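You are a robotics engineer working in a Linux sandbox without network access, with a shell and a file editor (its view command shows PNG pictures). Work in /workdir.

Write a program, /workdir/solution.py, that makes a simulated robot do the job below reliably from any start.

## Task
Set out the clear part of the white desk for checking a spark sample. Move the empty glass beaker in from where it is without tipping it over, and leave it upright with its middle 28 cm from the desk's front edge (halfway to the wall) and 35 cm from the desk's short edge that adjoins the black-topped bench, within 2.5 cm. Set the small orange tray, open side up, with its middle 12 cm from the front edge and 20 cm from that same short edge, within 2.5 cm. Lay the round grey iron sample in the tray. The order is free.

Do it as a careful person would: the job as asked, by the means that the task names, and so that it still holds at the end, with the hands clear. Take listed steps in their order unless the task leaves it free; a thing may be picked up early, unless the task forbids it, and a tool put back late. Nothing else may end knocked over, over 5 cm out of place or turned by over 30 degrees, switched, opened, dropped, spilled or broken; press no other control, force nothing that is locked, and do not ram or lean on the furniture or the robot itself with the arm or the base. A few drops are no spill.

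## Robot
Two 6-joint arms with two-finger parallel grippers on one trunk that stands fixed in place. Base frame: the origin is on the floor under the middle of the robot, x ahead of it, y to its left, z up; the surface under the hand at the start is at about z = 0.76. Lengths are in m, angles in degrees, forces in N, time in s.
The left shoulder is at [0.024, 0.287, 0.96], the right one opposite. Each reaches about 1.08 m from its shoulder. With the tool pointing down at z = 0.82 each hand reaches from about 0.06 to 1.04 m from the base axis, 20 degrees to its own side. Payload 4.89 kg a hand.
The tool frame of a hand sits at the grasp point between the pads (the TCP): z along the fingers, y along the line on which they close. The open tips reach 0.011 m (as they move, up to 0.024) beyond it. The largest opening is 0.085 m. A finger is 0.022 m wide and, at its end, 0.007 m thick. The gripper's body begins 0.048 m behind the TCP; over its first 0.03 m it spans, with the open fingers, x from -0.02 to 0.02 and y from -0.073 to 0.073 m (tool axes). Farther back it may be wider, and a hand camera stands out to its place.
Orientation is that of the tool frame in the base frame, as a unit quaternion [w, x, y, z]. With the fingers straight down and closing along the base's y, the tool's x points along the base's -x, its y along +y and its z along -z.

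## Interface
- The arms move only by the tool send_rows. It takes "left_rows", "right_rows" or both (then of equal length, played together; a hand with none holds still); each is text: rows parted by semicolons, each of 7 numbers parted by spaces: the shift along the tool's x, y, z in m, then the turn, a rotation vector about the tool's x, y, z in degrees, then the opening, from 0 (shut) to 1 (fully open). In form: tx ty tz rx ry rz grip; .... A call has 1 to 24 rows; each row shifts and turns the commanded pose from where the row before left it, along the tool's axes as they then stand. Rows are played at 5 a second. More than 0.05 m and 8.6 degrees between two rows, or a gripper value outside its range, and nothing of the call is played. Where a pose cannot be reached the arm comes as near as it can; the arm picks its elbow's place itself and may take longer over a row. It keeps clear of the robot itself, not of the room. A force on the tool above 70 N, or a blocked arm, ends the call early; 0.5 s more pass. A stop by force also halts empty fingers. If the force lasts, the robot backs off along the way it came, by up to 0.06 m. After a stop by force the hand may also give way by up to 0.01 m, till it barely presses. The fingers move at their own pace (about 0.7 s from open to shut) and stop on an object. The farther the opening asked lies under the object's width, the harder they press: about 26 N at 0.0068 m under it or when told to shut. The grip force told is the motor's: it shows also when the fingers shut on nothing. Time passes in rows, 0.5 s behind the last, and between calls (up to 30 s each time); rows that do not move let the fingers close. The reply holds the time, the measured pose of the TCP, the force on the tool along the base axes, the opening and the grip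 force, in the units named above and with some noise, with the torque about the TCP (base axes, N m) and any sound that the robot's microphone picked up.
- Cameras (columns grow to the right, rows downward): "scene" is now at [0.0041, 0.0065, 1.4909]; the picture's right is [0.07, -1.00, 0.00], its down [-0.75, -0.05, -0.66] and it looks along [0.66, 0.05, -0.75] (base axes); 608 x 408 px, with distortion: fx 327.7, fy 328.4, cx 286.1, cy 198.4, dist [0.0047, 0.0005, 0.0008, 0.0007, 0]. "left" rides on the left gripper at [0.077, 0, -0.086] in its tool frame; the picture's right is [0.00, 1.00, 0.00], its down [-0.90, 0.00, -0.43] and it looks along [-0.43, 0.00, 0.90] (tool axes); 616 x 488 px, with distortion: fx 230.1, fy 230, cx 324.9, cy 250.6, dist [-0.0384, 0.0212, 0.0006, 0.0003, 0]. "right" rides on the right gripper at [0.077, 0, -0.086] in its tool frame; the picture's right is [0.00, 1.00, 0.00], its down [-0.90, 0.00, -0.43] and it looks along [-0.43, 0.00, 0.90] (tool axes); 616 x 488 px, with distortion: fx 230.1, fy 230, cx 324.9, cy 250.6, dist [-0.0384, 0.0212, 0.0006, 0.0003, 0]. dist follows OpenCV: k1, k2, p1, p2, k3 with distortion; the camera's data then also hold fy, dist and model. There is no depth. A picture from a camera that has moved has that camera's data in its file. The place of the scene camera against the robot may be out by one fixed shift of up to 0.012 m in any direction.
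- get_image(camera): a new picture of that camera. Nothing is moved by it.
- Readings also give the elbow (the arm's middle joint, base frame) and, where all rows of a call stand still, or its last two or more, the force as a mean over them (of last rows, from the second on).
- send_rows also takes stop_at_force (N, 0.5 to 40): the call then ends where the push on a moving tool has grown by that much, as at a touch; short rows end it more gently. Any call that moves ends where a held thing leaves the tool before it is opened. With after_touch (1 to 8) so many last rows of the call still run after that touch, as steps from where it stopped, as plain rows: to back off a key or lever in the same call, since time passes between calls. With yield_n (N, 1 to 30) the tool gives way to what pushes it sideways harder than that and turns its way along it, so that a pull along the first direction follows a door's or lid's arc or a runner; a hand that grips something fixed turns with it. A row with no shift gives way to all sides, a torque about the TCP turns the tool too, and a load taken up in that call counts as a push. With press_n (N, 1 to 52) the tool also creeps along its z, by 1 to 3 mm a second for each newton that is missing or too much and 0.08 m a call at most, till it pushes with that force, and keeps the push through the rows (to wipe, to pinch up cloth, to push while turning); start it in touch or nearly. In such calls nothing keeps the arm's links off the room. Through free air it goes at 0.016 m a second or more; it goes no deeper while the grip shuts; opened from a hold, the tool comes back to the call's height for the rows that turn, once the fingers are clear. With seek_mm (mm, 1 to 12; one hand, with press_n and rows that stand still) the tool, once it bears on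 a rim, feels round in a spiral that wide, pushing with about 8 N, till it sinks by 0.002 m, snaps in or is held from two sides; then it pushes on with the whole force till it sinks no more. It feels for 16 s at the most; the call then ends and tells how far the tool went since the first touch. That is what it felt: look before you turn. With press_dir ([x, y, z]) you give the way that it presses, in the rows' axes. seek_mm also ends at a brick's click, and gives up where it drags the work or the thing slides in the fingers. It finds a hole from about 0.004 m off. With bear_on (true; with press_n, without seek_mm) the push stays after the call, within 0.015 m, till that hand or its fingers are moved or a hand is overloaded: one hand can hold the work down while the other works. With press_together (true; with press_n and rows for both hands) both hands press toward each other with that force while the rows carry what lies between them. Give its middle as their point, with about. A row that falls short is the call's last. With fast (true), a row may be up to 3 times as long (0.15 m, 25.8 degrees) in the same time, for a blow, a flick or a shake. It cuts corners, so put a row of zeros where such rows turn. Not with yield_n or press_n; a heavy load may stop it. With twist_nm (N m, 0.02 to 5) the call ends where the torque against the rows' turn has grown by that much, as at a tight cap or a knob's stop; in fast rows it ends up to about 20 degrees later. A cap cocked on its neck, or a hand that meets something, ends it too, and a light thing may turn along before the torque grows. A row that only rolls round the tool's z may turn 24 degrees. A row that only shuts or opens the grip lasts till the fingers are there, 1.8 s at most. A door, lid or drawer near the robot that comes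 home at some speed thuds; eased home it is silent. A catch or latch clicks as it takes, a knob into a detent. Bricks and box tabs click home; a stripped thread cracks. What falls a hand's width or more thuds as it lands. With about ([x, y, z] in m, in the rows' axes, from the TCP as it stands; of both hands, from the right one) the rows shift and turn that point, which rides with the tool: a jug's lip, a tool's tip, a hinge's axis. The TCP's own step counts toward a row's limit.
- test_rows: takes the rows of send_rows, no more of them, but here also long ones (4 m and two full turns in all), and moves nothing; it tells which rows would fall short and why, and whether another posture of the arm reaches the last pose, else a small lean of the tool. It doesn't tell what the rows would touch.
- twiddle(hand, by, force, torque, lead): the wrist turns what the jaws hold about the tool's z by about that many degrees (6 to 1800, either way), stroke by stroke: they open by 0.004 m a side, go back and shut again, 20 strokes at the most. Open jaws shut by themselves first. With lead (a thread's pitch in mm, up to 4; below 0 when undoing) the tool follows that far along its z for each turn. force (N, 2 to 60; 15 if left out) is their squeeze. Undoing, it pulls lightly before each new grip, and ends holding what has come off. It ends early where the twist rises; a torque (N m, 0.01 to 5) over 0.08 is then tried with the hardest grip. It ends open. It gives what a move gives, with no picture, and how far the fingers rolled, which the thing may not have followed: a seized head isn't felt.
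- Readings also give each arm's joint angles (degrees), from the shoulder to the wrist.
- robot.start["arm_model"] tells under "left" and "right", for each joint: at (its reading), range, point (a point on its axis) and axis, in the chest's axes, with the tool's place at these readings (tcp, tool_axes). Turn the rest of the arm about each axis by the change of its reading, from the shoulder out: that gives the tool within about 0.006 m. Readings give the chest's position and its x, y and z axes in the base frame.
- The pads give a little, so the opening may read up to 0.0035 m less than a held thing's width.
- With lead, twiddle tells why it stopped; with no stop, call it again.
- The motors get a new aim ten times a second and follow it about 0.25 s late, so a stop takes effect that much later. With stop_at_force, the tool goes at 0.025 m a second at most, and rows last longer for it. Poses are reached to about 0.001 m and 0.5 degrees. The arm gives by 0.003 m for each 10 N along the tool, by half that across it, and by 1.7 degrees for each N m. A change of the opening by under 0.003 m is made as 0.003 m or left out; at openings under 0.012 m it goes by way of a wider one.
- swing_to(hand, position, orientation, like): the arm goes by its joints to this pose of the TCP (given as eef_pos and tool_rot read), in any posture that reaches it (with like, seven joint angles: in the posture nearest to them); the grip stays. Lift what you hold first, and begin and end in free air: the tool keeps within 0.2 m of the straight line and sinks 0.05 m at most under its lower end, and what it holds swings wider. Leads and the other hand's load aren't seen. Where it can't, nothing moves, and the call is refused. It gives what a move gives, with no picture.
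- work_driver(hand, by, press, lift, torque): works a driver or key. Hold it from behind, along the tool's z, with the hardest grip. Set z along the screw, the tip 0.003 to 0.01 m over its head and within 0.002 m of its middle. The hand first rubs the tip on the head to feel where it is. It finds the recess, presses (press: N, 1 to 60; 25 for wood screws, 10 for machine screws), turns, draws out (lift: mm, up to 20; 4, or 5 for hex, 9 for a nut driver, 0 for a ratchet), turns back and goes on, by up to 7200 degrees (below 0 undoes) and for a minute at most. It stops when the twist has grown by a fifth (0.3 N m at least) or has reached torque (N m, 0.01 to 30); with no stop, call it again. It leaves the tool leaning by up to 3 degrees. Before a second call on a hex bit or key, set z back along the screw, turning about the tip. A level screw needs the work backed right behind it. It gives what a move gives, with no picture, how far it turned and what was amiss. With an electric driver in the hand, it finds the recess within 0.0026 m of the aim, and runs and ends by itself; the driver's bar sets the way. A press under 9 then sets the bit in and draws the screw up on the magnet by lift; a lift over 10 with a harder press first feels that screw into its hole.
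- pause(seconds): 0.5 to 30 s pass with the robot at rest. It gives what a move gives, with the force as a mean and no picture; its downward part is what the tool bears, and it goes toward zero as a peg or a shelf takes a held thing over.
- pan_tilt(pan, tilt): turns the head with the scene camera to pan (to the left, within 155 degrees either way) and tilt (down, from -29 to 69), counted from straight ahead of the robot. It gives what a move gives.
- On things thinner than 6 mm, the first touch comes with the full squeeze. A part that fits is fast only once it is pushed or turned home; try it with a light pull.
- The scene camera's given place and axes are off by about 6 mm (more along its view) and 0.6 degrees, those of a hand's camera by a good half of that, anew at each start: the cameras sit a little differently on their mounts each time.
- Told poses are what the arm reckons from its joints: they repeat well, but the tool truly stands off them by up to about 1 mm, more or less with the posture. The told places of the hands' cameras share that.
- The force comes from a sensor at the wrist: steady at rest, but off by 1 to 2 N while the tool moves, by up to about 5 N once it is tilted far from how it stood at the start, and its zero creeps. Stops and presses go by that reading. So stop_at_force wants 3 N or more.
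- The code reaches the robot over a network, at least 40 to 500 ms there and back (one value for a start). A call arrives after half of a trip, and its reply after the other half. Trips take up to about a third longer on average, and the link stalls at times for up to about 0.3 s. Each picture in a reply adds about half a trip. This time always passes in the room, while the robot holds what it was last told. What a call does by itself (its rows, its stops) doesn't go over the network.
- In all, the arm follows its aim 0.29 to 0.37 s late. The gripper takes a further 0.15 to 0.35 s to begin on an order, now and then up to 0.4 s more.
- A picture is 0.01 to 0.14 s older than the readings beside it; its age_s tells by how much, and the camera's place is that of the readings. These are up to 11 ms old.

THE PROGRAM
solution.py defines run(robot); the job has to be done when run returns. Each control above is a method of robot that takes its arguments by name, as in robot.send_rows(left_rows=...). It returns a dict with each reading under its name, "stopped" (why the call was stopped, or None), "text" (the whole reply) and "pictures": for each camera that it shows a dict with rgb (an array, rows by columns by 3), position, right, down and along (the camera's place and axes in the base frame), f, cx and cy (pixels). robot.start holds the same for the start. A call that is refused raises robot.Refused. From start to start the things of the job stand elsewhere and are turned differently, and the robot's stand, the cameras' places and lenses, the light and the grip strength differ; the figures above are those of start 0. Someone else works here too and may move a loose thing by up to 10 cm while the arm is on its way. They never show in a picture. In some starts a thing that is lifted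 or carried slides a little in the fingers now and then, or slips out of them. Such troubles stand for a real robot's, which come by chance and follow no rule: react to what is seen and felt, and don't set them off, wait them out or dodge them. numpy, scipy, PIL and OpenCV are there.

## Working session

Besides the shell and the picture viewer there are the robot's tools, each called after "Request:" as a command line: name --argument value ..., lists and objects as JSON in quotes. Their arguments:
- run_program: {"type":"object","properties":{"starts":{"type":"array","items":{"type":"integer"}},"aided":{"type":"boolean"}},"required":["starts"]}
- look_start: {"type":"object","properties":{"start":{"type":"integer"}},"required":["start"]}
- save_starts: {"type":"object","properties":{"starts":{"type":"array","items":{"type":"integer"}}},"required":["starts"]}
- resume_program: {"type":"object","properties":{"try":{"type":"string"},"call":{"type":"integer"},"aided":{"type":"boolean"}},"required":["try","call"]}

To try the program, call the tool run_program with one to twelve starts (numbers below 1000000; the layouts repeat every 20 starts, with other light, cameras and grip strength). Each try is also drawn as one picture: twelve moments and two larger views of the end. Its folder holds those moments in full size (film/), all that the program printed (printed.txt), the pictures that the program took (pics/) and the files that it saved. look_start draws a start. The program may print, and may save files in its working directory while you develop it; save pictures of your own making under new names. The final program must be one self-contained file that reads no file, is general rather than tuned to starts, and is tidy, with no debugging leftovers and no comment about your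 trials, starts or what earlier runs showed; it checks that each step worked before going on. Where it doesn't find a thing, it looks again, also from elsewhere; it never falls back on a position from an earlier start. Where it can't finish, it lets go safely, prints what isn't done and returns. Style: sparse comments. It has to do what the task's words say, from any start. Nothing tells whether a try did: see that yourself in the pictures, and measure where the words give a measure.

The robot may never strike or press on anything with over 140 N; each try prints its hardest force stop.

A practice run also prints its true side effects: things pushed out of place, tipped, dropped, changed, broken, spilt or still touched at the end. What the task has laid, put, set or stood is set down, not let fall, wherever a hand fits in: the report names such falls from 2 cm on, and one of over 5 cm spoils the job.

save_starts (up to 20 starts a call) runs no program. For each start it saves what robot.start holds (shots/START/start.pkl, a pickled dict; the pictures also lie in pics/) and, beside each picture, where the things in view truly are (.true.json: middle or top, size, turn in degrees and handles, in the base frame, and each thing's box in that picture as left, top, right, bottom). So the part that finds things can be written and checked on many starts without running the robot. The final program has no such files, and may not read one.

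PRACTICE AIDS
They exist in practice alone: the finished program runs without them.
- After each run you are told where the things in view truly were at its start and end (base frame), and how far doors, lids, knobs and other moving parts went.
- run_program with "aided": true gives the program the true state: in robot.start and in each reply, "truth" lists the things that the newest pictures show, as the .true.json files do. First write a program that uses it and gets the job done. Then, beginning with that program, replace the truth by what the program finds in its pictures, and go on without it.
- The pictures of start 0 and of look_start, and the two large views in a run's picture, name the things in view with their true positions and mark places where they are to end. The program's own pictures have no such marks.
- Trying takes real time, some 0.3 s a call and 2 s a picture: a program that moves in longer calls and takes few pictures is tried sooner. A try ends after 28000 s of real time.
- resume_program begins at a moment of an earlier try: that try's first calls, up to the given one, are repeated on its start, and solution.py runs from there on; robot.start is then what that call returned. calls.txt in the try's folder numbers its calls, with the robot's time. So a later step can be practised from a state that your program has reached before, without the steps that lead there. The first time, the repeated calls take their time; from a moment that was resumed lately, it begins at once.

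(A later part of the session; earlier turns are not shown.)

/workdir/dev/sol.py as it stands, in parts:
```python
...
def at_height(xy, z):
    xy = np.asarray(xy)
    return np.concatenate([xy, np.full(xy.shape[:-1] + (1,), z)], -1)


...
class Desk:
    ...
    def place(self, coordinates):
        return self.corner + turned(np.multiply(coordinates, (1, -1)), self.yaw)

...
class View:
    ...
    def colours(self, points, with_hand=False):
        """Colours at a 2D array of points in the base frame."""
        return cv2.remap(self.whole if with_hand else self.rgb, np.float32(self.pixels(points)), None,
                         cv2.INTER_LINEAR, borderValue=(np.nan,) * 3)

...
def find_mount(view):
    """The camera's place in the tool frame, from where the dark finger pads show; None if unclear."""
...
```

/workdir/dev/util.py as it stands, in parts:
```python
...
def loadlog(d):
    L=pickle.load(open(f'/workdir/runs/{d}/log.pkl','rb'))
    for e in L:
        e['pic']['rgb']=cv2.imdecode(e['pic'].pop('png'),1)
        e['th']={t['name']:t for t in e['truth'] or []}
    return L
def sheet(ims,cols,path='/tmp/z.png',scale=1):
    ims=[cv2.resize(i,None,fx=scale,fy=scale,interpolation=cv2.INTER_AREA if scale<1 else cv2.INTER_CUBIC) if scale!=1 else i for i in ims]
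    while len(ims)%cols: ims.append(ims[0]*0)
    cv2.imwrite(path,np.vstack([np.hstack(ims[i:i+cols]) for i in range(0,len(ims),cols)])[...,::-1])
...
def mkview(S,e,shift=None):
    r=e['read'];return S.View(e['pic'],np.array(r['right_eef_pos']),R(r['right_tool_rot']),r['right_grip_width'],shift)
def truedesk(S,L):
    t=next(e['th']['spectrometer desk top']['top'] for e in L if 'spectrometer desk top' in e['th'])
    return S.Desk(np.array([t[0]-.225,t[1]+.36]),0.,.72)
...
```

```bash
cd /workdir/dev; cat p2_see.py p2b_desk.py
```

```text
# ---------------------------------------------------------------- seeing

class View:
    """A hand camera's picture, balanced so that the desk is white; the hand itself is NaN."""

    def __init__(self, picture, tcp, tool, opening, mount=None):
        self.position = picture["position"] if mount is None else tcp + tool @ mount
        self.axes = np.array([picture[key] for key in ("right", "down", "along")])
        self.matrix = np.array([[picture["f"], 0, picture["cx"]], [0, picture["fy"], picture["cy"]], [0, 0, 1]])
        self.distortion = np.array(picture["dist"], float)
        self.tcp, self.tool, self.opening = tcp, tool, opening
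        rgb = cv2.GaussianBlur(picture["rgb"].astype(np.float32), (0, 0), 0.6)
        hand = np.zeros(rgb.shape[:2], np.uint8)
        for part in hand_parts(opening):
            cv2.fillConvexPoly(hand, cv2.convexHull(np.int32(self.pixels(tcp + part @ tool.T))), 1)
        self.hidden = cv2.dilate(hand, np.ones((7, 7), np.uint8)) > 0
        visible = rgb[~self.hidden]
        self.whole = rgb / np.median(visible[visible[:, 1] >= np.median(visible[:, 1])], axis=0)
        self.rgb = np.where(self.hidden[..., None], np.float32("nan"), self.whole)

    def pixels(self, points):
        local = (points - self.position) @ self.axes.T
        depth = np.maximum(local[..., 2], 1e-3)
        x, y = local[..., 0] / depth, local[..., 1] / depth
        k1, k2, p1, p2, k3 = self.distortion
        r2 = np.minimum(x * x + y * y, 3.5)
        gain = 1 + r2 * (k1 + r2 * (k2 + r2 * k3))
        x, y = (x * gain + 2 * p1 * x * y + p2 * (r2 + 2 * x * x),
                y * gain + 2 * p2 * x * y + p1 * (r2 + 2 * y * y))
        return (np.stack([x, y], -1) * self.matrix.diagonal()[:2] + self.matrix[:2, 2]).clip(-3000, 3000)

    def colours(self, points, with_hand=False):
        """Colours at a 2D array of points in the base frame."""
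        return cv2.remap(self.whole if with_hand else self.rgb, np.float32(self.pixels(points)), None,
                         cv2.INTER_LINEAR, borderValue=(np.nan,) * 3)

    def on_plane(self, pixels, z):
        flat = cv2.undistortPoints(np.float64(pixels).reshape(-1, 1, 2), self.matrix, self.distortion)
        rays = at_height(flat[:, 0], 1) @ self.axes
        return self.position[:2] + rays[:, :2] * ((z - self.position[2]) / np.minimum(rays[:, 2], -1e-3))[:, None]

    def around(self, xy, z, angles, radii):
        """Colours on circles about xy, by angle and radius."""
        return self.colours(at_height(xy + heading(angles)[:, None] * radii[:, None], z))


class Map:
    """A view laid flat on a level plane over the clear part of the desk."""
    STEP = 0.0015
    ANGLES = np.arange(24) * 15 * DEG

    def __init__(self, view, desk, z):
        low, high = -0.05, np.array([DESK_DEPTH, desk.clear_length]) + 0.05
        grid = np.meshgrid(*(np.arange(low, end, self.STEP) for end in high), indexing="ij")
        self.xy = desk.place(np.stack(grid, -1))
        self.rgb = view.colours(at_height(self.xy, z))
        self.on_desk = desk.holds(self.xy)

    def ring(self, image, radius):
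        """For each angle, the image as it is that far from each cell."""
        for dx, dy in radius / self.STEP * heading(self.ANGLES):
            yield cv2.warpAffine(image, np.float32([[1, 0, dx], [0, 1, dy]]), image.shape[1::-1],
                                 borderValue=(np.nan,) * 3)

    def peaks(self, score, least, count=4):
        score = np.where(self.on_desk, np.nan_to_num(score), 0)
        for _ in range(count):
            best = np.unravel_index(score.argmax(), score.shape)
            if score[best] < least:
                return
            yield self.xy[best]
            score[np.linalg.norm(self.xy - self.xy[best], axis=-1) < 0.012] = 0


def fit_circle(xy, angles, radii):
    """Returns the centre, the radius and each point's distance from that circle."""
    points = xy + heading(angles) * radii[:, None]
    fit = least_squares(lambda c: 1000 * (np.linalg.norm(points - c[:2], axis=1) - c[2]),
                        [*xy, np.median(radii)], loss="cauchy", f_scale=0.4, x_scale=0.001)
    return fit.x[:2], fit.x[2], fit.fun / 1000


def ridge(inside, middle, outside):
    """How much darker the middle is than both sides; NaN on a dark background."""
    sides = np.minimum(inside, outside)
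    return np.where(np.maximum(inside, outside) > 0.4, 1 - middle / (sides + 0.02), np.nan)


def find_beaker(view, desk):
    """Finds the rim, a thin dark ring; the beaker's yaw is the heading of its spout, if that shows."""
    z, radius = BEAKER.top - 0.001, BEAKER.radius - 0.001
    flat = Map(view, desk, z)
    red = np.ascontiguousarray(flat.rgb[..., 0])
    darkness = np.array([ridge(*three) for three in zip(*(flat.ring(red, radius + d) for d in (-0.004, 0, 0.004)))])
    seen = np.isfinite(darkness).sum(0)
    score = np.nansum((darkness / 0.12).clip(-0.5, 1), 0) / np.maximum(seen, 0.7 * len(darkness))
    angles, radii = np.arange(72) * 5 * DEG, radius + np.arange(-0.008, 0.0111, 0.00025)
    for xy in flat.peaks(score, 0.35):
        red = view.around(xy, z, angles, radii)[..., 0]
        darkness = np.nan_to_num(ridge(red[:, :-28], red[:, 14:-14], red[:, 28:]))
        found = darkness.max(1) > 0.05
        if found.mean() < 0.5:
            continue
        centre, size, errors = fit_circle(xy, angles[found], radii[14:-14][darkness.argmax(1)][found])
        close = np.abs(errors) < 0.001
        DBG['beaker'] = (size, close.sum() / 72, score.max(), angles[found], errors)
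        if abs(size - radius) < 0.002 and close.sum() > 0.45 * len(angles):
            return BEAKER.at(centre)
    return None


def find_sample(view, desk, floor=0.0):
    """Finds its top, an even grey disc with a sharp edge."""
    z = SAMPLE.top + floor
    flat = Map(view, desk, z)
    smooth = cv2.GaussianBlur(flat.rgb, (0, 0), 0.8)
    middle = cv2.blur(np.nan_to_num(smooth), (7, 7))
    steps, uneven = [], []
    for inside, outside in zip(flat.ring(smooth, SAMPLE.radius - 0.0035), flat.ring(smooth, SAMPLE.radius + 0.0025)):
        steps.append(np.abs(outside - inside).sum(-1) / (middle.sum(-1) + 0.1))
        uneven.append(np.abs(inside - middle).sum(-1) / (middle.sum(-1) + 0.1))
    marks = (np.array(steps) / 0.25).clip(0, 1) - (np.array(uneven) / 0.4).clip(0, 1)
    grey = (middle.min(-1) > 0.55 * middle.max(-1)) & (middle[..., 1] > 0.15) & (middle[..., 1] < 0.9)
    score = grey * np.nansum(marks, 0) / np.maximum(np.isfinite(marks).sum(0), 0.8 * len(marks))
    angles, radii = np.arange(72) * 5 * DEG, SAMPLE.radius + np.arange(-0.006, 0.0061, 0.00025)
    for xy in flat.peaks(score, 0.3):
        rgb = view.around(xy, z, angles, radii)
        change = np.nan_to_num(np.abs(rgb[:, 4:] - rgb[:, :-4]).sum(-1))
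        strong = change > np.maximum(0.3 * change.max(1, keepdims=True), 0.04)
        crest = strong[:, 1:-1] & (change[:, 1:-1] >= change[:, :-2]) & (change[:, 1:-1] > change[:, 2:])
        found = crest.any(1)
        if found.mean() < 0.6:
            continue
        centre, size, errors = fit_circle(xy, angles[found], radii[3:-3][crest.argmax(1)][found])
        close = np.abs(errors) < 0.001
        DBG['sample'] = (size, close.sum() / 72, score.max())
        if abs(size - SAMPLE.radius) < 0.002 and close.sum() > 0.5 * len(angles):
            return SAMPLE.at(centre)
    return None


def is_orange(rgb):
    return (rgb[..., 0] - rgb[..., 2] > 0.35) & (rgb[..., 0] - rgb[..., 1] > 0.2)


def find_tray(view, desk):
    """Fits a box to the free outline of the largest orange patch on the desk."""
    orange = cv2.morphologyEx(np.uint8(is_orange(view.rgb)), cv2.MORPH_CLOSE, np.ones((3, 3), np.uint8))
    patches = [c[:, 0] for c in cv2.findContours(orange, cv2.RETR_EXTERNAL, cv2.CHAIN_APPROX_NONE)[0]
               if len(c) > 50 and desk.holds(view.on_plane(c.mean(0), TRAY.top), -0.02)[0]]
    if not patches:
        return None
    patch = max(patches, key=cv2.contourArea)
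    covered = cv2.dilate(np.uint8(view.hidden), np.ones((5, 5), np.uint8), borderValue=1)
    hull = cv2.convexHull(patch)
    edge = [p for p in patch if not covered[p[1], p[0]] and cv2.pointPolygonTest(hull, np.float32(p), True) < 2]
    if len(edge) < 40:
        return None
    rays = np.array([view.on_plane(edge, z) for z in np.linspace(DESK_Z + 0.001, TRAY.top - 0.001, 6)])
    middle = view.on_plane(patch, TRAY.top - 0.006).mean(0)
    fit = min((least_squares(lambda p: 1000 * TRAY.at(p[:2], p[2]).outside(rays).min(0), [*middle, yaw],
                             loss="soft_l1", f_scale=0.7, x_scale=[0.001, 0.001, 0.02])
               for yaw in np.arange(4) * 45 * DEG), key=lambda f: f.cost)
    tray = TRAY.at(fit.x[:2], wrapped(fit.x[2], np.pi))
    rim = view.colours(at_height(tray.xy + 0.94 * (tray.outline() - tray.xy), TRAY.top)[None])[0]
    seen = np.isfinite(rim[:, 0])
    DBG['tray'] = (seen.mean(), is_orange(rim).sum() / max(seen.sum(), 1), np.median(np.abs(fit.fun)), np.mean(fit.fun))
    if seen.mean() > 0.55 and is_orange(rim)[seen].mean() > 0.6 and np.median(np.abs(fit.fun)) < 2:
        return tray
    return None


FINDERS = {"beaker": find_beaker, "tray": find_tray, "sample": find_sample}
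DBG = {}


def find_mount(view):
    """The camera's place in the tool frame, from where the dark finger pads show; None if unclear."""
    tip, half = tip_reach(view.opening), view.opening / 2
    along, across = tip - np.linspace(0.007, 0.033, 10), np.linspace(-0.005, 0.005, 8)
    edges = [(lattice([-0.011], [y], along), (-1, 0, 0)) for y in (half, -half)]
    edges += [(lattice([0.0118], [y], along), (1, 0, 0)) for y in (half, -half)]
    edges += [(lattice(across, [y], [tip]), (0, 0, 1)) for y in (half, -half)]
    points = np.vstack([p for p, _ in edges])
    outward = np.vstack([np.tile(n, (len(p), 1)) for p, n in edges])
    shift = np.zeros(3)
    for step, count, gap in ((0.0012, 11, 0.0016), (0.0004, 4, 0.001), (0.0001, 4, 0.0008)):
        shifts = shift + lattice(*[step * np.arange(-count, count + 1)] * 3)
        light, dark = (view.colours(view.tcp + (points + side * gap * outward - shifts[:, None]) @ view.tool.T,
                                    with_hand=True)[..., 0] for side in (1, -1))
        contrast = np.nan_to_num(light - dark)
        best = contrast.sum(1).argmax()
        shift = shifts[best]
    each = [np.median(c) for c in np.split(contrast[best], np.cumsum([len(p) for p, _ in edges])[:-1])]
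    DBG['mount'] = each
    return (view.position - view.tcp) @ view.tool + shift if min(each) > 0.1 else None


def first_edge(view, starts, direction, length):
    """Scans outwards over the desk; returns a point and the heading of the first long straight edge."""
    steps = np.arange(0, length, 0.001)
    points = starts[:, None] + steps[:, None] * heading(direction)
    level = np.log(cv2.blur(view.colours(at_height(points, DESK_Z))[..., 1], (1, 3)) + 0.05)
    drop = np.nan_to_num(level[:, :-4] - level[:, 4:])
    crest = (np.abs(drop[:, 1:-1]) > 0.07) & (np.abs(drop[:, 1:-1]) >= np.maximum(np.abs(drop[:, :-2]), np.abs(drop[:, 2:])))
    found = crest.any(1)
    hits = points[found, crest.argmax(1)[found] + 3]
    if len(hits) < 20:
        return None
    normals = heading(direction + np.arange(-20, 20.1, 0.5) * DEG)
    offsets = normals @ hits.T
    support = (np.abs(offsets[:, :, None] - offsets[:, None]) < 0.0025).sum(-1)
    i, j = np.unravel_index(support.argmax(), support.shape)
    line = hits[np.abs(offsets[i] - offsets[i, j]) < 0.0035]
    DBG.setdefault('edge', []).append((len(line), len(hits)))
    if len(line) < 20:
        return None
    dx, dy = np.linalg.svd(line - line.mean(0))[2][0]
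    return line.mean(0), np.arctan2(dy, dx)


def find_desk(view):
    """Finds the front edge and the short edge from a view over the desk's near corner."""
    x, y = view.position[:2]
    front = first_edge(view, lattice([x + 0.2], y + np.arange(-0.2, 0.2, 0.003)), np.pi, 0.4)
    if front is None:
        return None
    yaw = wrapped(front[1] + np.pi / 2, np.pi)
    depths = np.arange(0.02, 0.3, 0.003)[:, None]
    side = first_edge(view, front[0] + turned((0, 0.05), yaw) + depths * heading(yaw), yaw + np.pi / 2, 0.5)
    if side is None or abs(wrapped(side[1] - yaw, np.pi)) > 2.5 * DEG:
        return None
    across = heading(yaw + np.pi / 2)
    return Desk(front[0] + (side[0] - front[0]) @ across * across, yaw)
```

```bash
cd /workdir/dev; cat p3_plan.py p4_job.py hook.py
```

```text
# ---------------------------------------------------------------- planning

MIN_CLEARANCE = 0.004
GOOD_CLEARANCE = 0.025
TILTS = np.array([0, 12, 24, 35, -12, -24]) * DEG
YAW_LIMIT = 136 * DEG


@dataclass(eq=False)
class Grasp:
    """A hold on a thing, in that thing's own frame."""
    offset: np.ndarray
    height: float
    yaw: float
    tilt: float
    width: float
    opening: float
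    cost: float

    def pose(self, body):
        xy = body.xy + turned(self.offset, body.yaw)
        return np.array([*xy, DESK_Z + self.height, wrapped(body.yaw + self.yaw), self.tilt])


def low_grasp(contact, floor, yaw, tilt, width, opening, cost=0.0):
    """A hold with the fingertips just above the floor that the thing stands on."""
    tip = tip_reach(width)
    height = floor + 0.0035 + tip * np.cos(tilt) + 0.011 * abs(np.sin(tilt))
    offset = contact - (tip - 0.008) * np.sin(tilt) * heading(yaw)
    return Grasp(offset, height, yaw, tilt, width, opening, cost)


def grasps(name):
    middle = np.zeros(2)
    if name == "tray":
        for yaw, tilt in lattice(np.arange(4) * 90 * DEG, TILTS):
            across = heading(yaw + 90 * DEG)
            half = np.abs(across) @ TRAY.half
            if 2 * half < FULL_OPEN:
                yield low_grasp(middle, 0, yaw, tilt, 2 * half, FULL_OPEN)
            for side in (1, -1):
                wall = side * (half - TRAY.wall / 2) * across
                yield low_grasp(wall, TRAY.wall, yaw, tilt, TRAY.wall, 0.022, cost=0.014)
        return
    for yaw, tilt in lattice(np.arange(-135, 136, 15) * DEG, TILTS[:4]):
        if name == "beaker":
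            depth = 0.032 * np.cos(tilt) - 0.025 * abs(np.sin(tilt))
            yield Grasp(middle, BEAKER.height - depth, yaw, tilt, 2 * BEAKER.radius, FULL_OPEN, 0.0)
        else:
            yield low_grasp(middle, 0, yaw, tilt, 2 * SAMPLE.radius, 2 * SAMPLE.radius + 0.02)


def lies_in(sample, tray):
    return tray.outside(sample.xy) < -(SAMPLE.radius - 0.002)


@dataclass(eq=False)
class Move:
    name: str
    grasp: Grasp
    end: Body
    merit: float


class Planner:
    def __init__(self, arm, desk):
        self.arm, self.desk = arm, desk

    def undone(self, things):
        names = [name for name, goal in GOALS.items()
                 if np.linalg.norm(things[name].xy - self.desk.place(goal)) > GOAL_SLACK]
        return names if lies_in(things["sample"], things["tray"]) else names + ["sample"]

    def obstacles(self, name, things):
        riding = name == "tray" and lies_in(things["sample"], things["tray"])
        others = [body for other, body in things.items()
                  if other != name and not (riding and other == "sample")]
        return others + self.desk.surroundings()

    def clearance(self, grasp, bodies, obstacles, opening, lift=0.0):
        """Least gap of wrist, hand and held thing to the obstacles, for each place of the thing."""
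        hand = hand_points(opening)
        points, wrists = [], []
        for body in bodies:
            pose = grasp.pose(body) + (0, 0, lift, 0, 0)
            points.append(np.vstack([pose[:3] + hand @ tool_axes(*pose[3:]).T,
                                     at_height(body.outline(), DESK_Z + lift)]))
            wrists.append(self.arm.wrist_joints(pose))
        points, wrists = np.array(points), np.array(wrists)
        return np.min([np.minimum(o.gap(points).min(1), o.gap(wrists).min(1) - 0.065) for o in obstacles], 0)

    def merit(self, grasp, body, obstacles):
        """Clearance of a hold, less a little for awkwardness; None where it is not possible."""
        pose = grasp.pose(body)
        spare = min(self.arm.spare_reach(pose), self.arm.spare_reach(raised(pose, TRAVEL_Z)))
        if spare < 0.008 or abs(pose[3]) > YAW_LIMIT:
            return None
        clearance = self.clearance(grasp, [body], obstacles, grasp.opening)[0]
        if clearance < MIN_CLEARANCE:
            return None
        awkward = grasp.cost + 0.012 * abs(grasp.tilt) + 0.001 * abs(pose[3]) + 0.2 * max(0.025 - spare, 0)
        return min(clearance, GOOD_CLEARANCE) - awkward

    def best_move(self, name, xy, things):
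        body, obstacles = things[name], self.obstacles(name, things)
        picks = [(self.merit(g, body, obstacles), g) for g in grasps(name)]
        picks = sorted((p for p in picks if p[0] is not None), key=lambda p: -p[0])
        square = self.desk.yaw + np.array([90, -90]) * DEG
        best = None
        for pick_merit, grasp in picks[:10]:
            start_yaw = grasp.pose(body)[3]
            if name == "tray":
                yaws = [*square, body.yaw]
            elif name == "sample" and things["tray"].outside(xy) < 0:
                yaws = things["tray"].yaw + np.array([90, -90]) * DEG - grasp.yaw
            else:
                yaws = np.arange(-90, 91, 30) * DEG
            for yaw in yaws:
                end = body.at(xy, yaw)
                end_merit = self.merit(grasp, end, obstacles)
                if end_merit is None:
                    continue
                merit = 0.8 * min(pick_merit, end_merit) + 0.2 * max(pick_merit, end_merit)
                merit -= 0.001 * abs(grasp.pose(end)[3] - start_yaw)
                if name == "tray":
                    merit -= 0.005 * abs(wrapped(yaw - square[0], np.pi))
                if best is None or merit > best.merit:
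                    best = Move(name, grasp, end, merit)
        return best

    def destination(self, name, things):
        return things["tray"].xy if name == "sample" else self.desk.place(GOALS[name])

    def free_spot(self, name, things):
        """The nearest place that is well clear of the other things and of the goals."""
        spots = self.desk.place(lattice(np.arange(0.09, 0.33, 0.03), np.arange(0.15, self.desk.clear_length - 0.1, 0.03)))
        taken = [b.xy for n, b in things.items() if n != name] + [self.desk.place(g) for g in GOALS.values()]
        room = np.min([np.linalg.norm(spots - xy, axis=1) for xy in taken], 0)
        return spots[np.argmax(np.minimum(room, 0.17) - 0.05 * np.linalg.norm(spots - things[name].xy, axis=1))]

    def sequence(self, steps, things):
        """The moves for (name, place or None for its goal) in turn, or None if one is blocked."""
        things, moves = dict(things), []
        for name, xy in steps:
            move = self.best_move(name, self.destination(name, things) if xy is None else xy, things)
            route = move and self.route(move, things)
            if not route:
                return None
            move.merit -= 0.1 * route[0]
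            if name == "tray" and lies_in(things["sample"], things["tray"]):
                things["sample"] = SAMPLE.at(move.end.xy)
            things[name] = move.end if name == "tray" else move.end.at(move.end.xy)
            moves.append(move)
        return moves

    def next_move(self, things):
        undone = self.undone(things)
        orders = [[(name, None) for name in order] for order in itertools.permutations(undone)
                  if "tray" not in order or "sample" not in order[:order.index("tray")]]
        aside = [[(name, self.free_spot(name, things))] + order for name in undone for order in orders]
        single = [[order[0]] for order in orders]

        def worth(moves):
            return min(m.merit for m in moves) + sum(m.merit for m in moves)

        for choices in (orders, aside, single):
            plans = [moves for moves in (self.sequence(steps, things) for steps in choices) if moves]
            if plans:
                return max(plans, key=worth)[0]
        raise Setback("no safe hold was found")

    def route(self, move, things):
        """The lift and the way for a carry: low and round the other things where that is possible."""
        body, grasp, obstacles = things[move.name], move.grasp, self.obstacles(move.name, things)
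        turn = grasp.pose(move.end)[3] - grasp.pose(body)[3]
        vias = self.desk.place(lattice(np.arange(0.08, 0.46, 0.05), np.arange(0.12, self.desk.clear_length - 0.05, 0.05)))
        vias = np.vstack([(body.xy + move.end.xy) / 2, vias])
        first, second = np.linalg.norm(vias - body.xy, axis=1), np.linalg.norm(vias - move.end.xy, axis=1)
        for lift in (0.025, 0.042, BEAKER.height + 0.025):
            ends = self.clearance(grasp, [body, move.end], obstacles, grasp.width, lift)
            for i in np.argsort(first + second - 1e-6 * (np.arange(len(vias)) == 0)):
                via = body.at(vias[i], body.yaw + turn * first[i] / (first[i] + second[i] + 1e-9))
                knots = np.array([[*body.xy, body.yaw], [*via.xy, via.yaw], [*move.end.xy, body.yaw + turn]])
                way = np.vstack([np.linspace(a, b, int(np.linalg.norm(b - a) / 0.03 + np.linalg.norm((b - a)[:2]) / 0.02) + 2)
                                 for a, b in zip(knots, knots[1:])])
                places = [body.at(w[:2], w[2]) for w in way]
                from_ends = np.linalg.norm(way[:, None, :2] - [body.xy, move.end.xy], axis=2)
                needed = np.minimum((ends - 0.002 + 0.15 * from_ends).min(1), 0.015).clip(MIN_CLEARANCE / 2)
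                if (self.clearance(grasp, places, obstacles, grasp.width, lift) < needed).any():
                    continue
                if min(self.arm.spare_reach(grasp.pose(p) + (0, 0, lift, 0, 0)) for p in places) > 0.005:
                    return lift, [move.end] if i == 0 and abs(turn) < 45 * DEG else [via, move.end]
        return None


# ---------------------------------------------------------------- the job

PARK_LEFT = np.array([0.38, 0.44, 1.08, 0, 0])
DESK_VIEWS = [(0.57, 0.02), (0.60, 0.14), (0.50, 0.10), (0.68, 0.12), (0.56, 0.22)]
SURVEY_VIEWS = [(0.15, 0.43, 0, 12), (0.31, 0.45, 0, 15), (0.13, 0.60, 0, 5), (0.14, 0.24, 0, 5),
                (0.33, 0.28, 15, 25), (0.30, 0.58, 0, 15), (0.20, 0.50, -70, 0), (0.20, 0.36, 70, 0)]
TASKS = {"beaker": "the beaker is not at its place", "tray": "the tray is not at its place",
         "sample": "the sample is not in the tray"}


class Job:
    def __init__(self, robot):
        self.robot = robot
        self.arm = Arm(robot, "right", robot.start)
        self.camera_shift = np.zeros(3)
        self.desk = self.planner = None
        self.things = {}
        self.holding = None
        self.undone = list(TASKS)

    def view(self):
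        picture = self.robot.get_image(camera=self.arm.side)["pictures"][self.arm.side]
        return View(picture, self.arm.position, self.arm.axes, self.arm.width, self.camera_shift)

    def look(self, names):
        view = self.view()
        found = {name: FINDERS[name](view, self.desk) for name in names}
        return {name: body for name, body in found.items() if body is not None}

    def prepare(self):
        left = Arm(self.robot, "left", self.robot.start)
        left.move(raised(PARK_LEFT, max(left.position[2], DESK_Z + 0.23)))
        left.move(PARK_LEFT)
        for xy in DESK_VIEWS[:2]:
            self.arm.travel(np.array([*xy, LOOK_Z, 0, 0]))
            self.desk = find_desk(self.view())
        self.planner = Planner(self.arm, self.desk)

    def survey(self):
        found = {}
        self.arm.rise()
        if self.arm.opening != FULL_OPEN:
            self.arm.set_fingers(FULL_OPEN)
        for depth, along, yaw, tilt in SURVEY_VIEWS:
            pose = np.array([*self.desk.place((depth, along)), LOOK_Z, yaw * DEG, tilt * DEG])
            while self.arm.spare_reach(pose) < 0.015:
                pose[0] -= 0.01
            self.arm.travel(pose)
            found.update(self.look([name for name in TASKS if name not in found]))
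            if len(found) == len(TASKS):
                self.things = found
                self.undone = self.planner.undone(found)
                return
        raise GiveUp("could not find the " + " and the ".join(n for n in TASKS if n not in found))

    def sight(self, name):
        """Looks from close by and corrects the places; the named thing has to be about where it was."""
        found = self.look([other for other in TASKS if other != self.holding])
        if name not in found:
            raise Setback(f"the {name} is not seen under the hand")
        for other, body in found.items():
            known = self.things[other]
            body = body.at(body.xy, known.yaw + wrapped(body.yaw - known.yaw, np.pi))
            moved = np.linalg.norm(body.xy - known.xy) > 0.015 or abs(body.yaw - known.yaw) > 12 * DEG
            if moved or other == name:
                self.things[other] = body
            if moved and not self.holding:
                raise Setback(f"the {other} is not where it was")

    def pick(self, move):
        name, grasp, arm = move.name, move.grasp, self.arm
        arm.travel(raised(grasp.pose(self.things[name]), TRAVEL_Z))
        self.sight(name)
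        arm.opening = grasp.opening
        arm.move(raised(grasp.pose(self.things[name]), self.things[name].top + 0.04), step=0.015)
        self.sight(name)
        body = self.things[name]
        obstacles = self.planner.obstacles(name, self.things)
        if self.planner.clearance(grasp, [body], obstacles, grasp.opening)[0] < MIN_CLEARANCE / 2:
            raise Setback(f"there is no room for the fingers at the {name}")
        pose = grasp.pose(body)
        arm.move(raised(pose, arm.position[2]), step=0.01)
        if arm.feel_to(pose):
            raise Setback(f"the fingers touched something on the way down to the {name}")
        self.view()
        route = self.planner.route(move, self.things)
        if route is None:
            raise Setback(f"there is no free way for the {name}")
        self.holding = name
        arm.set_fingers(max(grasp.width - 0.012, 0))
        self.check_hold(grasp)
        return route

    def check_hold(self, grasp):
        if not grasp.width - 0.009 < self.arm.width < grasp.width + 0.005:
            raise Setback(f"the {self.holding} is not properly in the fingers")

    def carry(self, move, lift, places):
        up = np.array([0, 0, lift, 0, 0])
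        self.arm.move(self.arm.pose + up, step=0.008)
        self.check_hold(move.grasp)
        for place in places:
            self.arm.move(move.grasp.pose(place) + up, step=0.014)
            self.check_hold(move.grasp)

    def set_down(self, move):
        arm, grasp = self.arm, move.grasp
        self.view()
        pose = grasp.pose(move.end)
        if not arm.feel_to(raised(pose, pose[2] - 0.004), step=0.0025):
            raise Setback(f"the {move.name} did not touch down")
        self.let_go(grasp)

    def let_go(self, grasp):
        self.arm.set_fingers(grasp.opening)
        self.holding = None
        self.arm.move(raised(self.arm.pose, max(self.arm.position[2] + 0.05, TRAVEL_Z)), step=0.012)

    def recover(self, move):
        if self.holding:
            self.let_go(move.grasp)

    def work(self):
        self.prepare()
        for _ in range(8):
            move = None
            try:
                self.survey()
                if not self.undone:
                    return
                move = self.planner.next_move(self.things)
                lift, places = self.pick(move)
                self.carry(move, lift, places)
                self.set_down(move)
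            except Setback as setback:
                print(f"Trying again: {setback}.")
                if isinstance(setback, Blocked):
                    raise
                self.recover(move)
        raise GiveUp("too many tries")


def run(robot):
    job = Job(robot)
    try:
        job.work()
        print("Done: beaker and tray stand at their places and the sample lies in the tray.")
    except (GiveUp, Setback, robot.Refused) as trouble:
        print(f"Not finished ({trouble}): " + "; ".join(TASKS[name] for name in job.undone) + ".")

# ---- development logging
import pickle as _pk, time as _tm
if 'TRUTH' not in globals(): TRUTH = {}
_LOG = []
class _Spy:
    def __init__(s, r):
        s.r = r; s.start = r.start; s.Refused = r.Refused; s.last = r.start; s.n = 0
    def _truth(s, o):
        if o.get('truth'):
            TRUTH.clear(); TRUTH.update({t['name']: t for t in o['truth']})
    def send_rows(s, **k):
        o = s.r.send_rows(**k); s.last = o; s.n += 1
        h = 'right' if 'right_rows' in k else 'left'
        snd = [l for l in o['text'].split('\n') if 'sound' in l.lower() or 'heard' in l.lower()]
        print('  #%d t=%.1f' % (s.n, o['t']), h[0], k[h + '_rows'].count(';') + 1, 'F' if 'stop_at_force' in k else '', o[h + '_eef_pos'], 'w', o[h + '_grip_width'], o[h + '_finger_force'], o[h + '_contact_force'], (o['stopped'] or '')[:150], *snd)
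        return o
    def get_image(s, camera):
        o = s.r.get_image(camera=camera); s.n += 1; s._truth(o)
        p = dict(o['pictures'][camera]); rgb = p.pop('rgb'); p['png'] = cv2.imencode('.png', rgb)[1]
        _LOG.append(dict(n=s.n, pic=p, truth=o.get('truth'), holding=getattr(_JOB[0], 'holding', None), read={k: v for k, v in s.last.items() if k.startswith('right_')}))
        print('  #%d picture' % s.n, *['%s %s %s %s' % (t['name'].split()[-1], t['centre'], t['yaw'], t['tilt']) for t in o.get('truth') or [] if t['name'] in ('lab beaker', 'small sample tray', 'spark sample')])
        return o
    def __getattr__(s, a):
        s.n += 1
        return getattr(s.r, a)
_JOB = [None]
_init = Job.__init__
def _i(self, robot):
    _JOB[0] = self; _init(self, robot)
Job.__init__ = _i
_next = Planner.next_move
def _n(self, things):
    t = _tm.process_time(); m = _next(self, things); g = m.grasp
    print('MOVE', m.name, 'from', things[m.name].xy.round(3), 'to', m.end.xy.round(3), 'yaw %.0f->%.0f tilt %.0f w %.3f merit %.4f cpu %.1f' % (g.pose(things[m.name])[3] / DEG, g.pose(m.end)[3] / DEG, g.tilt / DEG, g.width, m.merit, _tm.process_time() - t))
    return m
Planner.next_move = _n
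_look = Job.look
def _l(self, *a, **k):
    f = _look(self, *a, **k)
    print('     seen', *['%s %s %.0f' % (n, b.xy.round(4), b.yaw / DEG) for n, b in f.items()])
    return f
Job.look = _l
_run = run
def run(robot):
    import io, contextlib
    buf = io.StringIO()
    try:
        with contextlib.redirect_stdout(buf):
            _run(_Spy(robot))
    finally:
        open('trace.txt', 'w').write(buf.getvalue())
        _pk.dump(_LOG, open('log.pkl', 'wb'))
        print('\n'.join(l[:110] for l in buf.getvalue().split('\n') if l.startswith(('Try', 'Done', 'Not', 'NOTE'))))
```

```bash
cd /workdir/dev; cat util.py t_acc.py mk.sh p2_stub.py; ls ../runs
```

```text
import json,pickle,numpy as np,cv2
from scipy.spatial.transform import Rotation as Rot
def load(s):
    d=pickle.load(open(f'/workdir/shots/{s}/start.pkl','rb'))
    th={}
    for c in ['scene','left','right']:
        for t in json.load(open(f'/workdir/shots/{s}/pics/000_{c}.true.json'))['things']:
            th.setdefault(t['name'],t)
    return d,th
def proj(p,P):
    P=np.asarray(P,float)-p['position']
    z=P@p['along'];x=P@p['right']/z;y=P@p['down']/z
    k1,k2,p1,p2,k3=p['dist'];r2=x*x+y*y;g=1+k1*r2+k2*r2*r2+k3*r2**3
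    return np.stack([p['f']*(x*g+2*p1*x*y+p2*(r2+2*x*x))+p['cx'],p['fy']*(y*g+p1*(r2+2*y*y)+2*p2*x*y)+p['cy']],-1)
def R(q): return Rot.from_quat([q[1],q[2],q[3],q[0]]).as_matrix()
def loadlog(d):
    L=pickle.load(open(f'/workdir/runs/{d}/log.pkl','rb'))
    for e in L:
        e['pic']['rgb']=cv2.imdecode(e['pic'].pop('png'),1)
        e['th']={t['name']:t for t in e['truth'] or []}
    return L
def sheet(ims,cols,path='/tmp/z.png',scale=1):
    ims=[cv2.resize(i,None,fx=scale,fy=scale,interpolation=cv2.INTER_AREA if scale<1 else cv2.INTER_CUBIC) if scale!=1 else i for i in ims]
    while len(ims)%cols: ims.append(ims[0]*0)
    cv2.imwrite(path,np.vstack([np.hstack(ims[i:i+cols]) for i in range(0,len(ims),cols)])[...,::-1])
import glob,os
NAMES={'beaker':'lab beaker','tray':'small sample tray','sample':'spark sample'}
def mkview(S,e,shift=None):
    r=e['read'];return S.View(e['pic'],np.array(r['right_eef_pos']),R(r['right_tool_rot']),r['right_grip_width'],shift)
def truedesk(S,L):
    t=next(e['th']['spectrometer desk top']['top'] for e in L if 'spectrometer desk top' in e['th'])
    return S.Desk(np.array([t[0]-.225,t[1]+.36]),0.,.72)
def truexy(n,t):
    c=np.array(t['centre'][:2])
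    if n=='beaker': c=c+.002*np.array([np.cos(np.radians(t['yaw'])),np.sin(np.radians(t['yaw']))])
    return c
from util import *
import sol as S,sys,time
allr={}
for d in sorted(os.path.basename(x) for p in sys.argv[1:] for x in glob.glob('../runs/'+p)):
    L=loadlog(d);desk=truedesk(S,L)
    ms=[]
    for e in L[:3]:
        t0=time.time();m=S.find_mount(mkview(S,e));ms.append(m)
    print(d,[None if m is None else np.round((m-(.077,0,-.086))*1e3,1).tolist() for m in ms],np.round(min(S.DBG['mount']),2),end=' ')
    m=next(m for m in ms if m is not None)
    for e in L[:2]:
        S.DBG.clear();k=S.find_desk(mkview(S,e,m))
        print(None if k is None else (np.round((k.corner-desk.corner)*1e3,1).tolist(),round(float(k.yaw/S.DEG),1)),S.DBG.get('edge'),end=' ')
    print()
    for e in L:
        if e['holding']: continue
        v=mkview(S,e,m)
        for n,f in S.FINDERS.items():
            t=e['th'].get(NAMES[n])
            if not t or np.linalg.norm(v.tcp[:2]-t['centre'][:2])>.01 or v.tcp[2]<t['foot_top_z'][1]+.02: continue
            b=f(v,desk)
            if b is None: print('  miss',n,e['n'],S.DBG.get(n,())[:3]);continue
            allr.setdefault((n,v.tcp[2]>.9),[]).append([*(1e3*np.append(b.xy-truexy(n,t),0)@v.tool)[:2],S.DBG[n][0]*1e3 if n!='tray' else S.DBG[n][3]])
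for k,a in allr.items():
    a=np.array(a);print(k,len(a),a.mean(0).round(2),a.std(0).round(2),np.abs(a).max(0).round(2))
cd /workdir/dev; cat p0_head.py p1_hand.py p2_see.py p2b_desk.py p3_plan.py p4_job.py > sol.py

TRUTH = {}
class View:
    def __init__(self, picture, position, axes, opening, shift): pass
def _f(key, body):
    def f(view, desk):
        t = TRUTH.get(key)
        if t is None: return None
        return body.at(t['centre'][:2], t['yaw'] * DEG if body is TRAY else 0)
    return f
FINDERS = {'beaker': _f('lab beaker', BEAKER), 'tray': _f('small sample tray', TRAY), 'sample': _f('spark sample', SAMPLE)}
def find_desk(view):
    t = TRUTH['spectrometer desk top']['top']
    return Desk(np.array([t[0] - .225, t[1] + .36]), 0.0, .72)
002_start0
003_start0
004_start0
004_start1
004_start2
004_start3
004_start4
004_start5
005_start0
006_start0
006_start1
007_start13
007_start17
007_start2
007_start3
007_start4
007_start5
007_start7
007_start9
```

```bash
cd /workdir/dev; cat > z3.py <<'E'
from util import *
ims=[]
for d in ['006_start0','007_start13','007_start5']:
    L=loadlog(d)
    ims+= [e['pic']['rgb'] for e in L[:3]]
sheet(ims,3,scale=0.9)
E
python z3.py
```

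```text
(no output)
```

View /tmp/z.png

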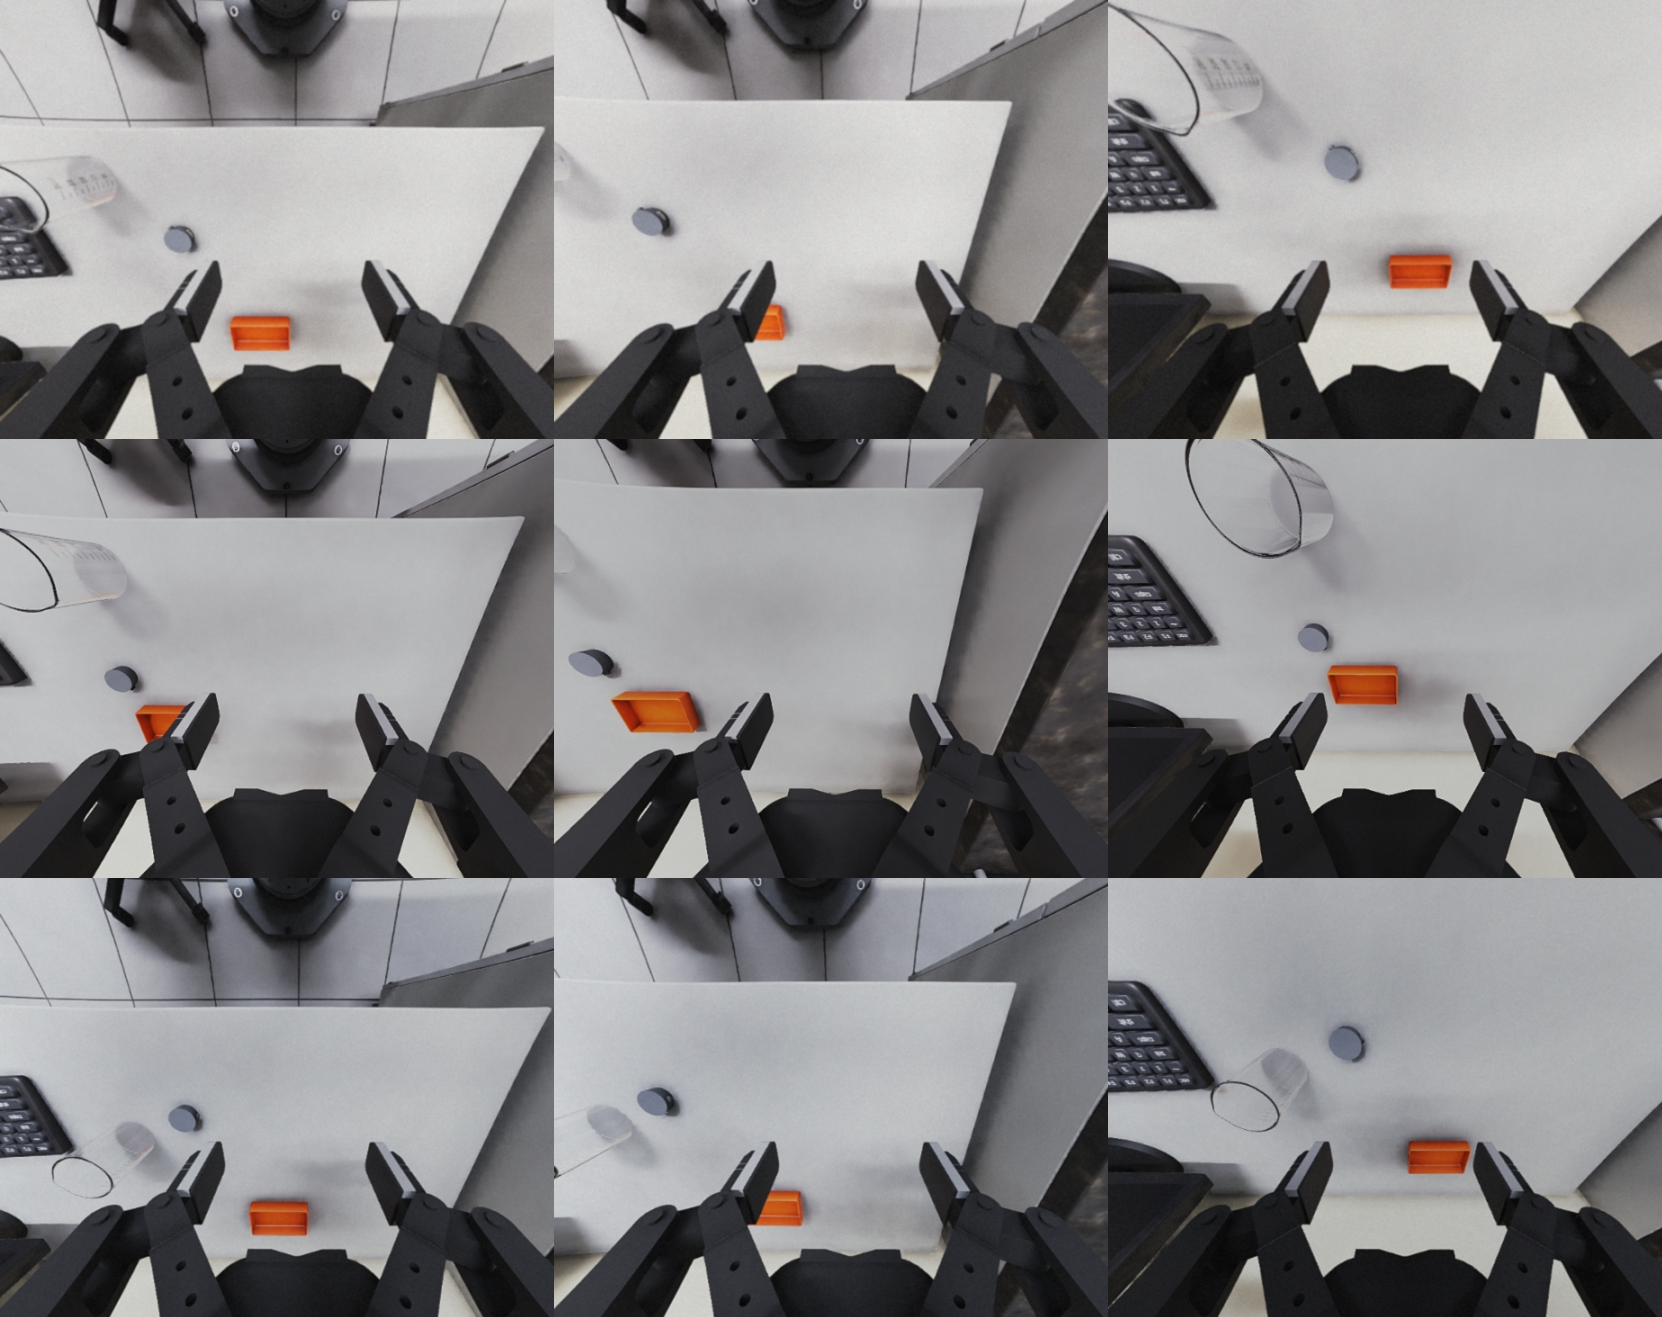

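```bash
cd /workdir/dev; sed -i 's/level = np.log(cv2.blur(view.colours(at_height(points, DESK_Z))\[..., 1\], (1, 3)) + 0.05)/level = np.log(cv2.GaussianBlur(view.colours(at_height(points, DESK_Z))[..., 1], (1, 3), 0) + 0.05)/' p2b_desk.py; sh mk.sh; python t_acc.py '00[67]_*' 2>&1 | tail -30
```

```text
006_start0 [[0.1, 0.1, -2.2], [-0.0, 0.2, -2.1], [-0.1, 0.5, -2.1]] 0.28 ([-4.5, -3.6], 0.1) [(118, 134), (85, 85)] ([-3.5, -2.6], 0.0) [(134, 134), (80, 94)] 
006_start1 [[-1.8, 2.0, 0.8], [-1.7, 1.9, 1.0], [-1.7, 1.9, 0.9]] 0.3 ([-2.7, 2.1], -0.3) [(121, 134), (85, 85)] ([-3.6, 1.5], -0.2) [(134, 134), (81, 94)] 
007_start13 [[-1.1, 3.2, -7.2], None, [-1.3, 3.7, -7.3]] 0.21 ([-4.2, 1.5], -0.0) [(134, 134), (94, 94)] ([-4.1, 0.9], -0.1) [(119, 125), (84, 94)] 
007_start17 [[-4.9, 1.2, -4.2], [-4.8, 1.2, -4.1], [-4.4, 1.5, -4.0]] 0.24 ([-11.1, -2.7], 0.9) [(77, 134), (62, 78)] ([-7.2, -3.6], 1.5) [(98, 134), (48, 90)] 
007_start2 [[-1.2, -0.3, 5.4], None, [-1.3, -0.1, 5.3]] 0.27 ([-11.3, -3.5], 0.9) [(105, 134), (80, 88)] ([-7.5, -3.0], 1.2) [(86, 134), (53, 91)] 
007_start3 [[-3.2, 0.3, -1.0], None, [-3.1, 0.7, -1.0]] 0.23 ([-0.6, -0.7], -0.5) [(124, 134), (81, 81)] ([-1.3, -0.8], -0.5) [(134, 134), (76, 94)] 
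007_start4 [[-0.9, -0.5, -0.7], [-0.8, -0.4, -0.7], [-0.8, 0.0, -0.8]] 0.28 ([-6.5, 1.0], -0.1) [(113, 134), (85, 85)] ([-6.7, 0.1], -0.0) [(130, 134), (80, 94)] 
007_start5 [[1.1, -1.5, -1.0], [1.0, -1.6, -1.2], [1.2, -1.1, -1.2]] 0.35 ([-1.3, 2.8], -0.2) [(115, 134), (88, 88)] ([-1.5, 0.6], -0.0) [(134, 134), (79, 94)] 
007_start7 [[0.7, 0.2, -3.4], None, [0.8, 0.8, -3.6]] 0.28 ([-2.2, -2.2], -0.2) [(119, 134), (92, 94)] ([-1.6, -1.3], -0.3) [(117, 125), (83, 94)] 
007_start9 [[-2.3, 1.1, -1.9], [-2.3, 1.0, -1.9], [-2.2, 1.7, -2.0]] 0.24 ([-6.5, -2.2], 0.2) [(114, 134), (85, 85)] ([-6.3, -3.1], 0.5) [(134, 134), (94, 94)] 
('tray', np.True_) 15 [-1.23 -0.01 -0.43] [0.69 0.6  0.17] [2.81 0.95 0.73]
('tray', np.False_) 11 [-1.85 -0.04 -0.31] [0.57 0.39 0.26] [2.6  0.82 0.96]
('beaker', np.True_) 10 [-1.64 -0.18 34.64] [0.85 0.46 0.17] [ 2.99  0.82 34.9 ]
('beaker', np.False_) 10 [-1.76 -0.17 34.71] [0.72 0.67 0.15] [ 2.93  1.25 35.01]
('sample', np.True_) 12 [-0.92 -0.23 21.04] [1.06 0.64 0.14] [ 2.88  1.32 21.39]
('sample', np.False_) 11 [-1.21 -0.16 20.99] [0.61 0.45 0.08] [ 2.31  0.82 21.08]
```

```bash
cd /workdir/dev; cat > z3.py <<'E'
from util import *
import sol as S
ims=[]
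for d in ['007_start2','007_start17','007_start13']:
    L=loadlog(d);desk=truedesk(S,L);m=S.find_mount(mkview(S,L[0]))
    for e in L[:2]:
        v=mkview(S,e,m)
        g=np.stack(np.meshgrid(np.arange(-.06,.3,.001),np.arange(-.06,.75,.001),indexing='ij'),-1)
        im=np.nan_to_num(v.colours(S.at_height(desk.place(g),.76))*200).clip(0,255).astype(np.uint8)
        im[60,::6]=(255,0,0);im[::6,60]=(255,0,0)
        ims.append(im)
sheet(ims,2,scale=1)
E
python z3.py
```

```text
(no output)
```

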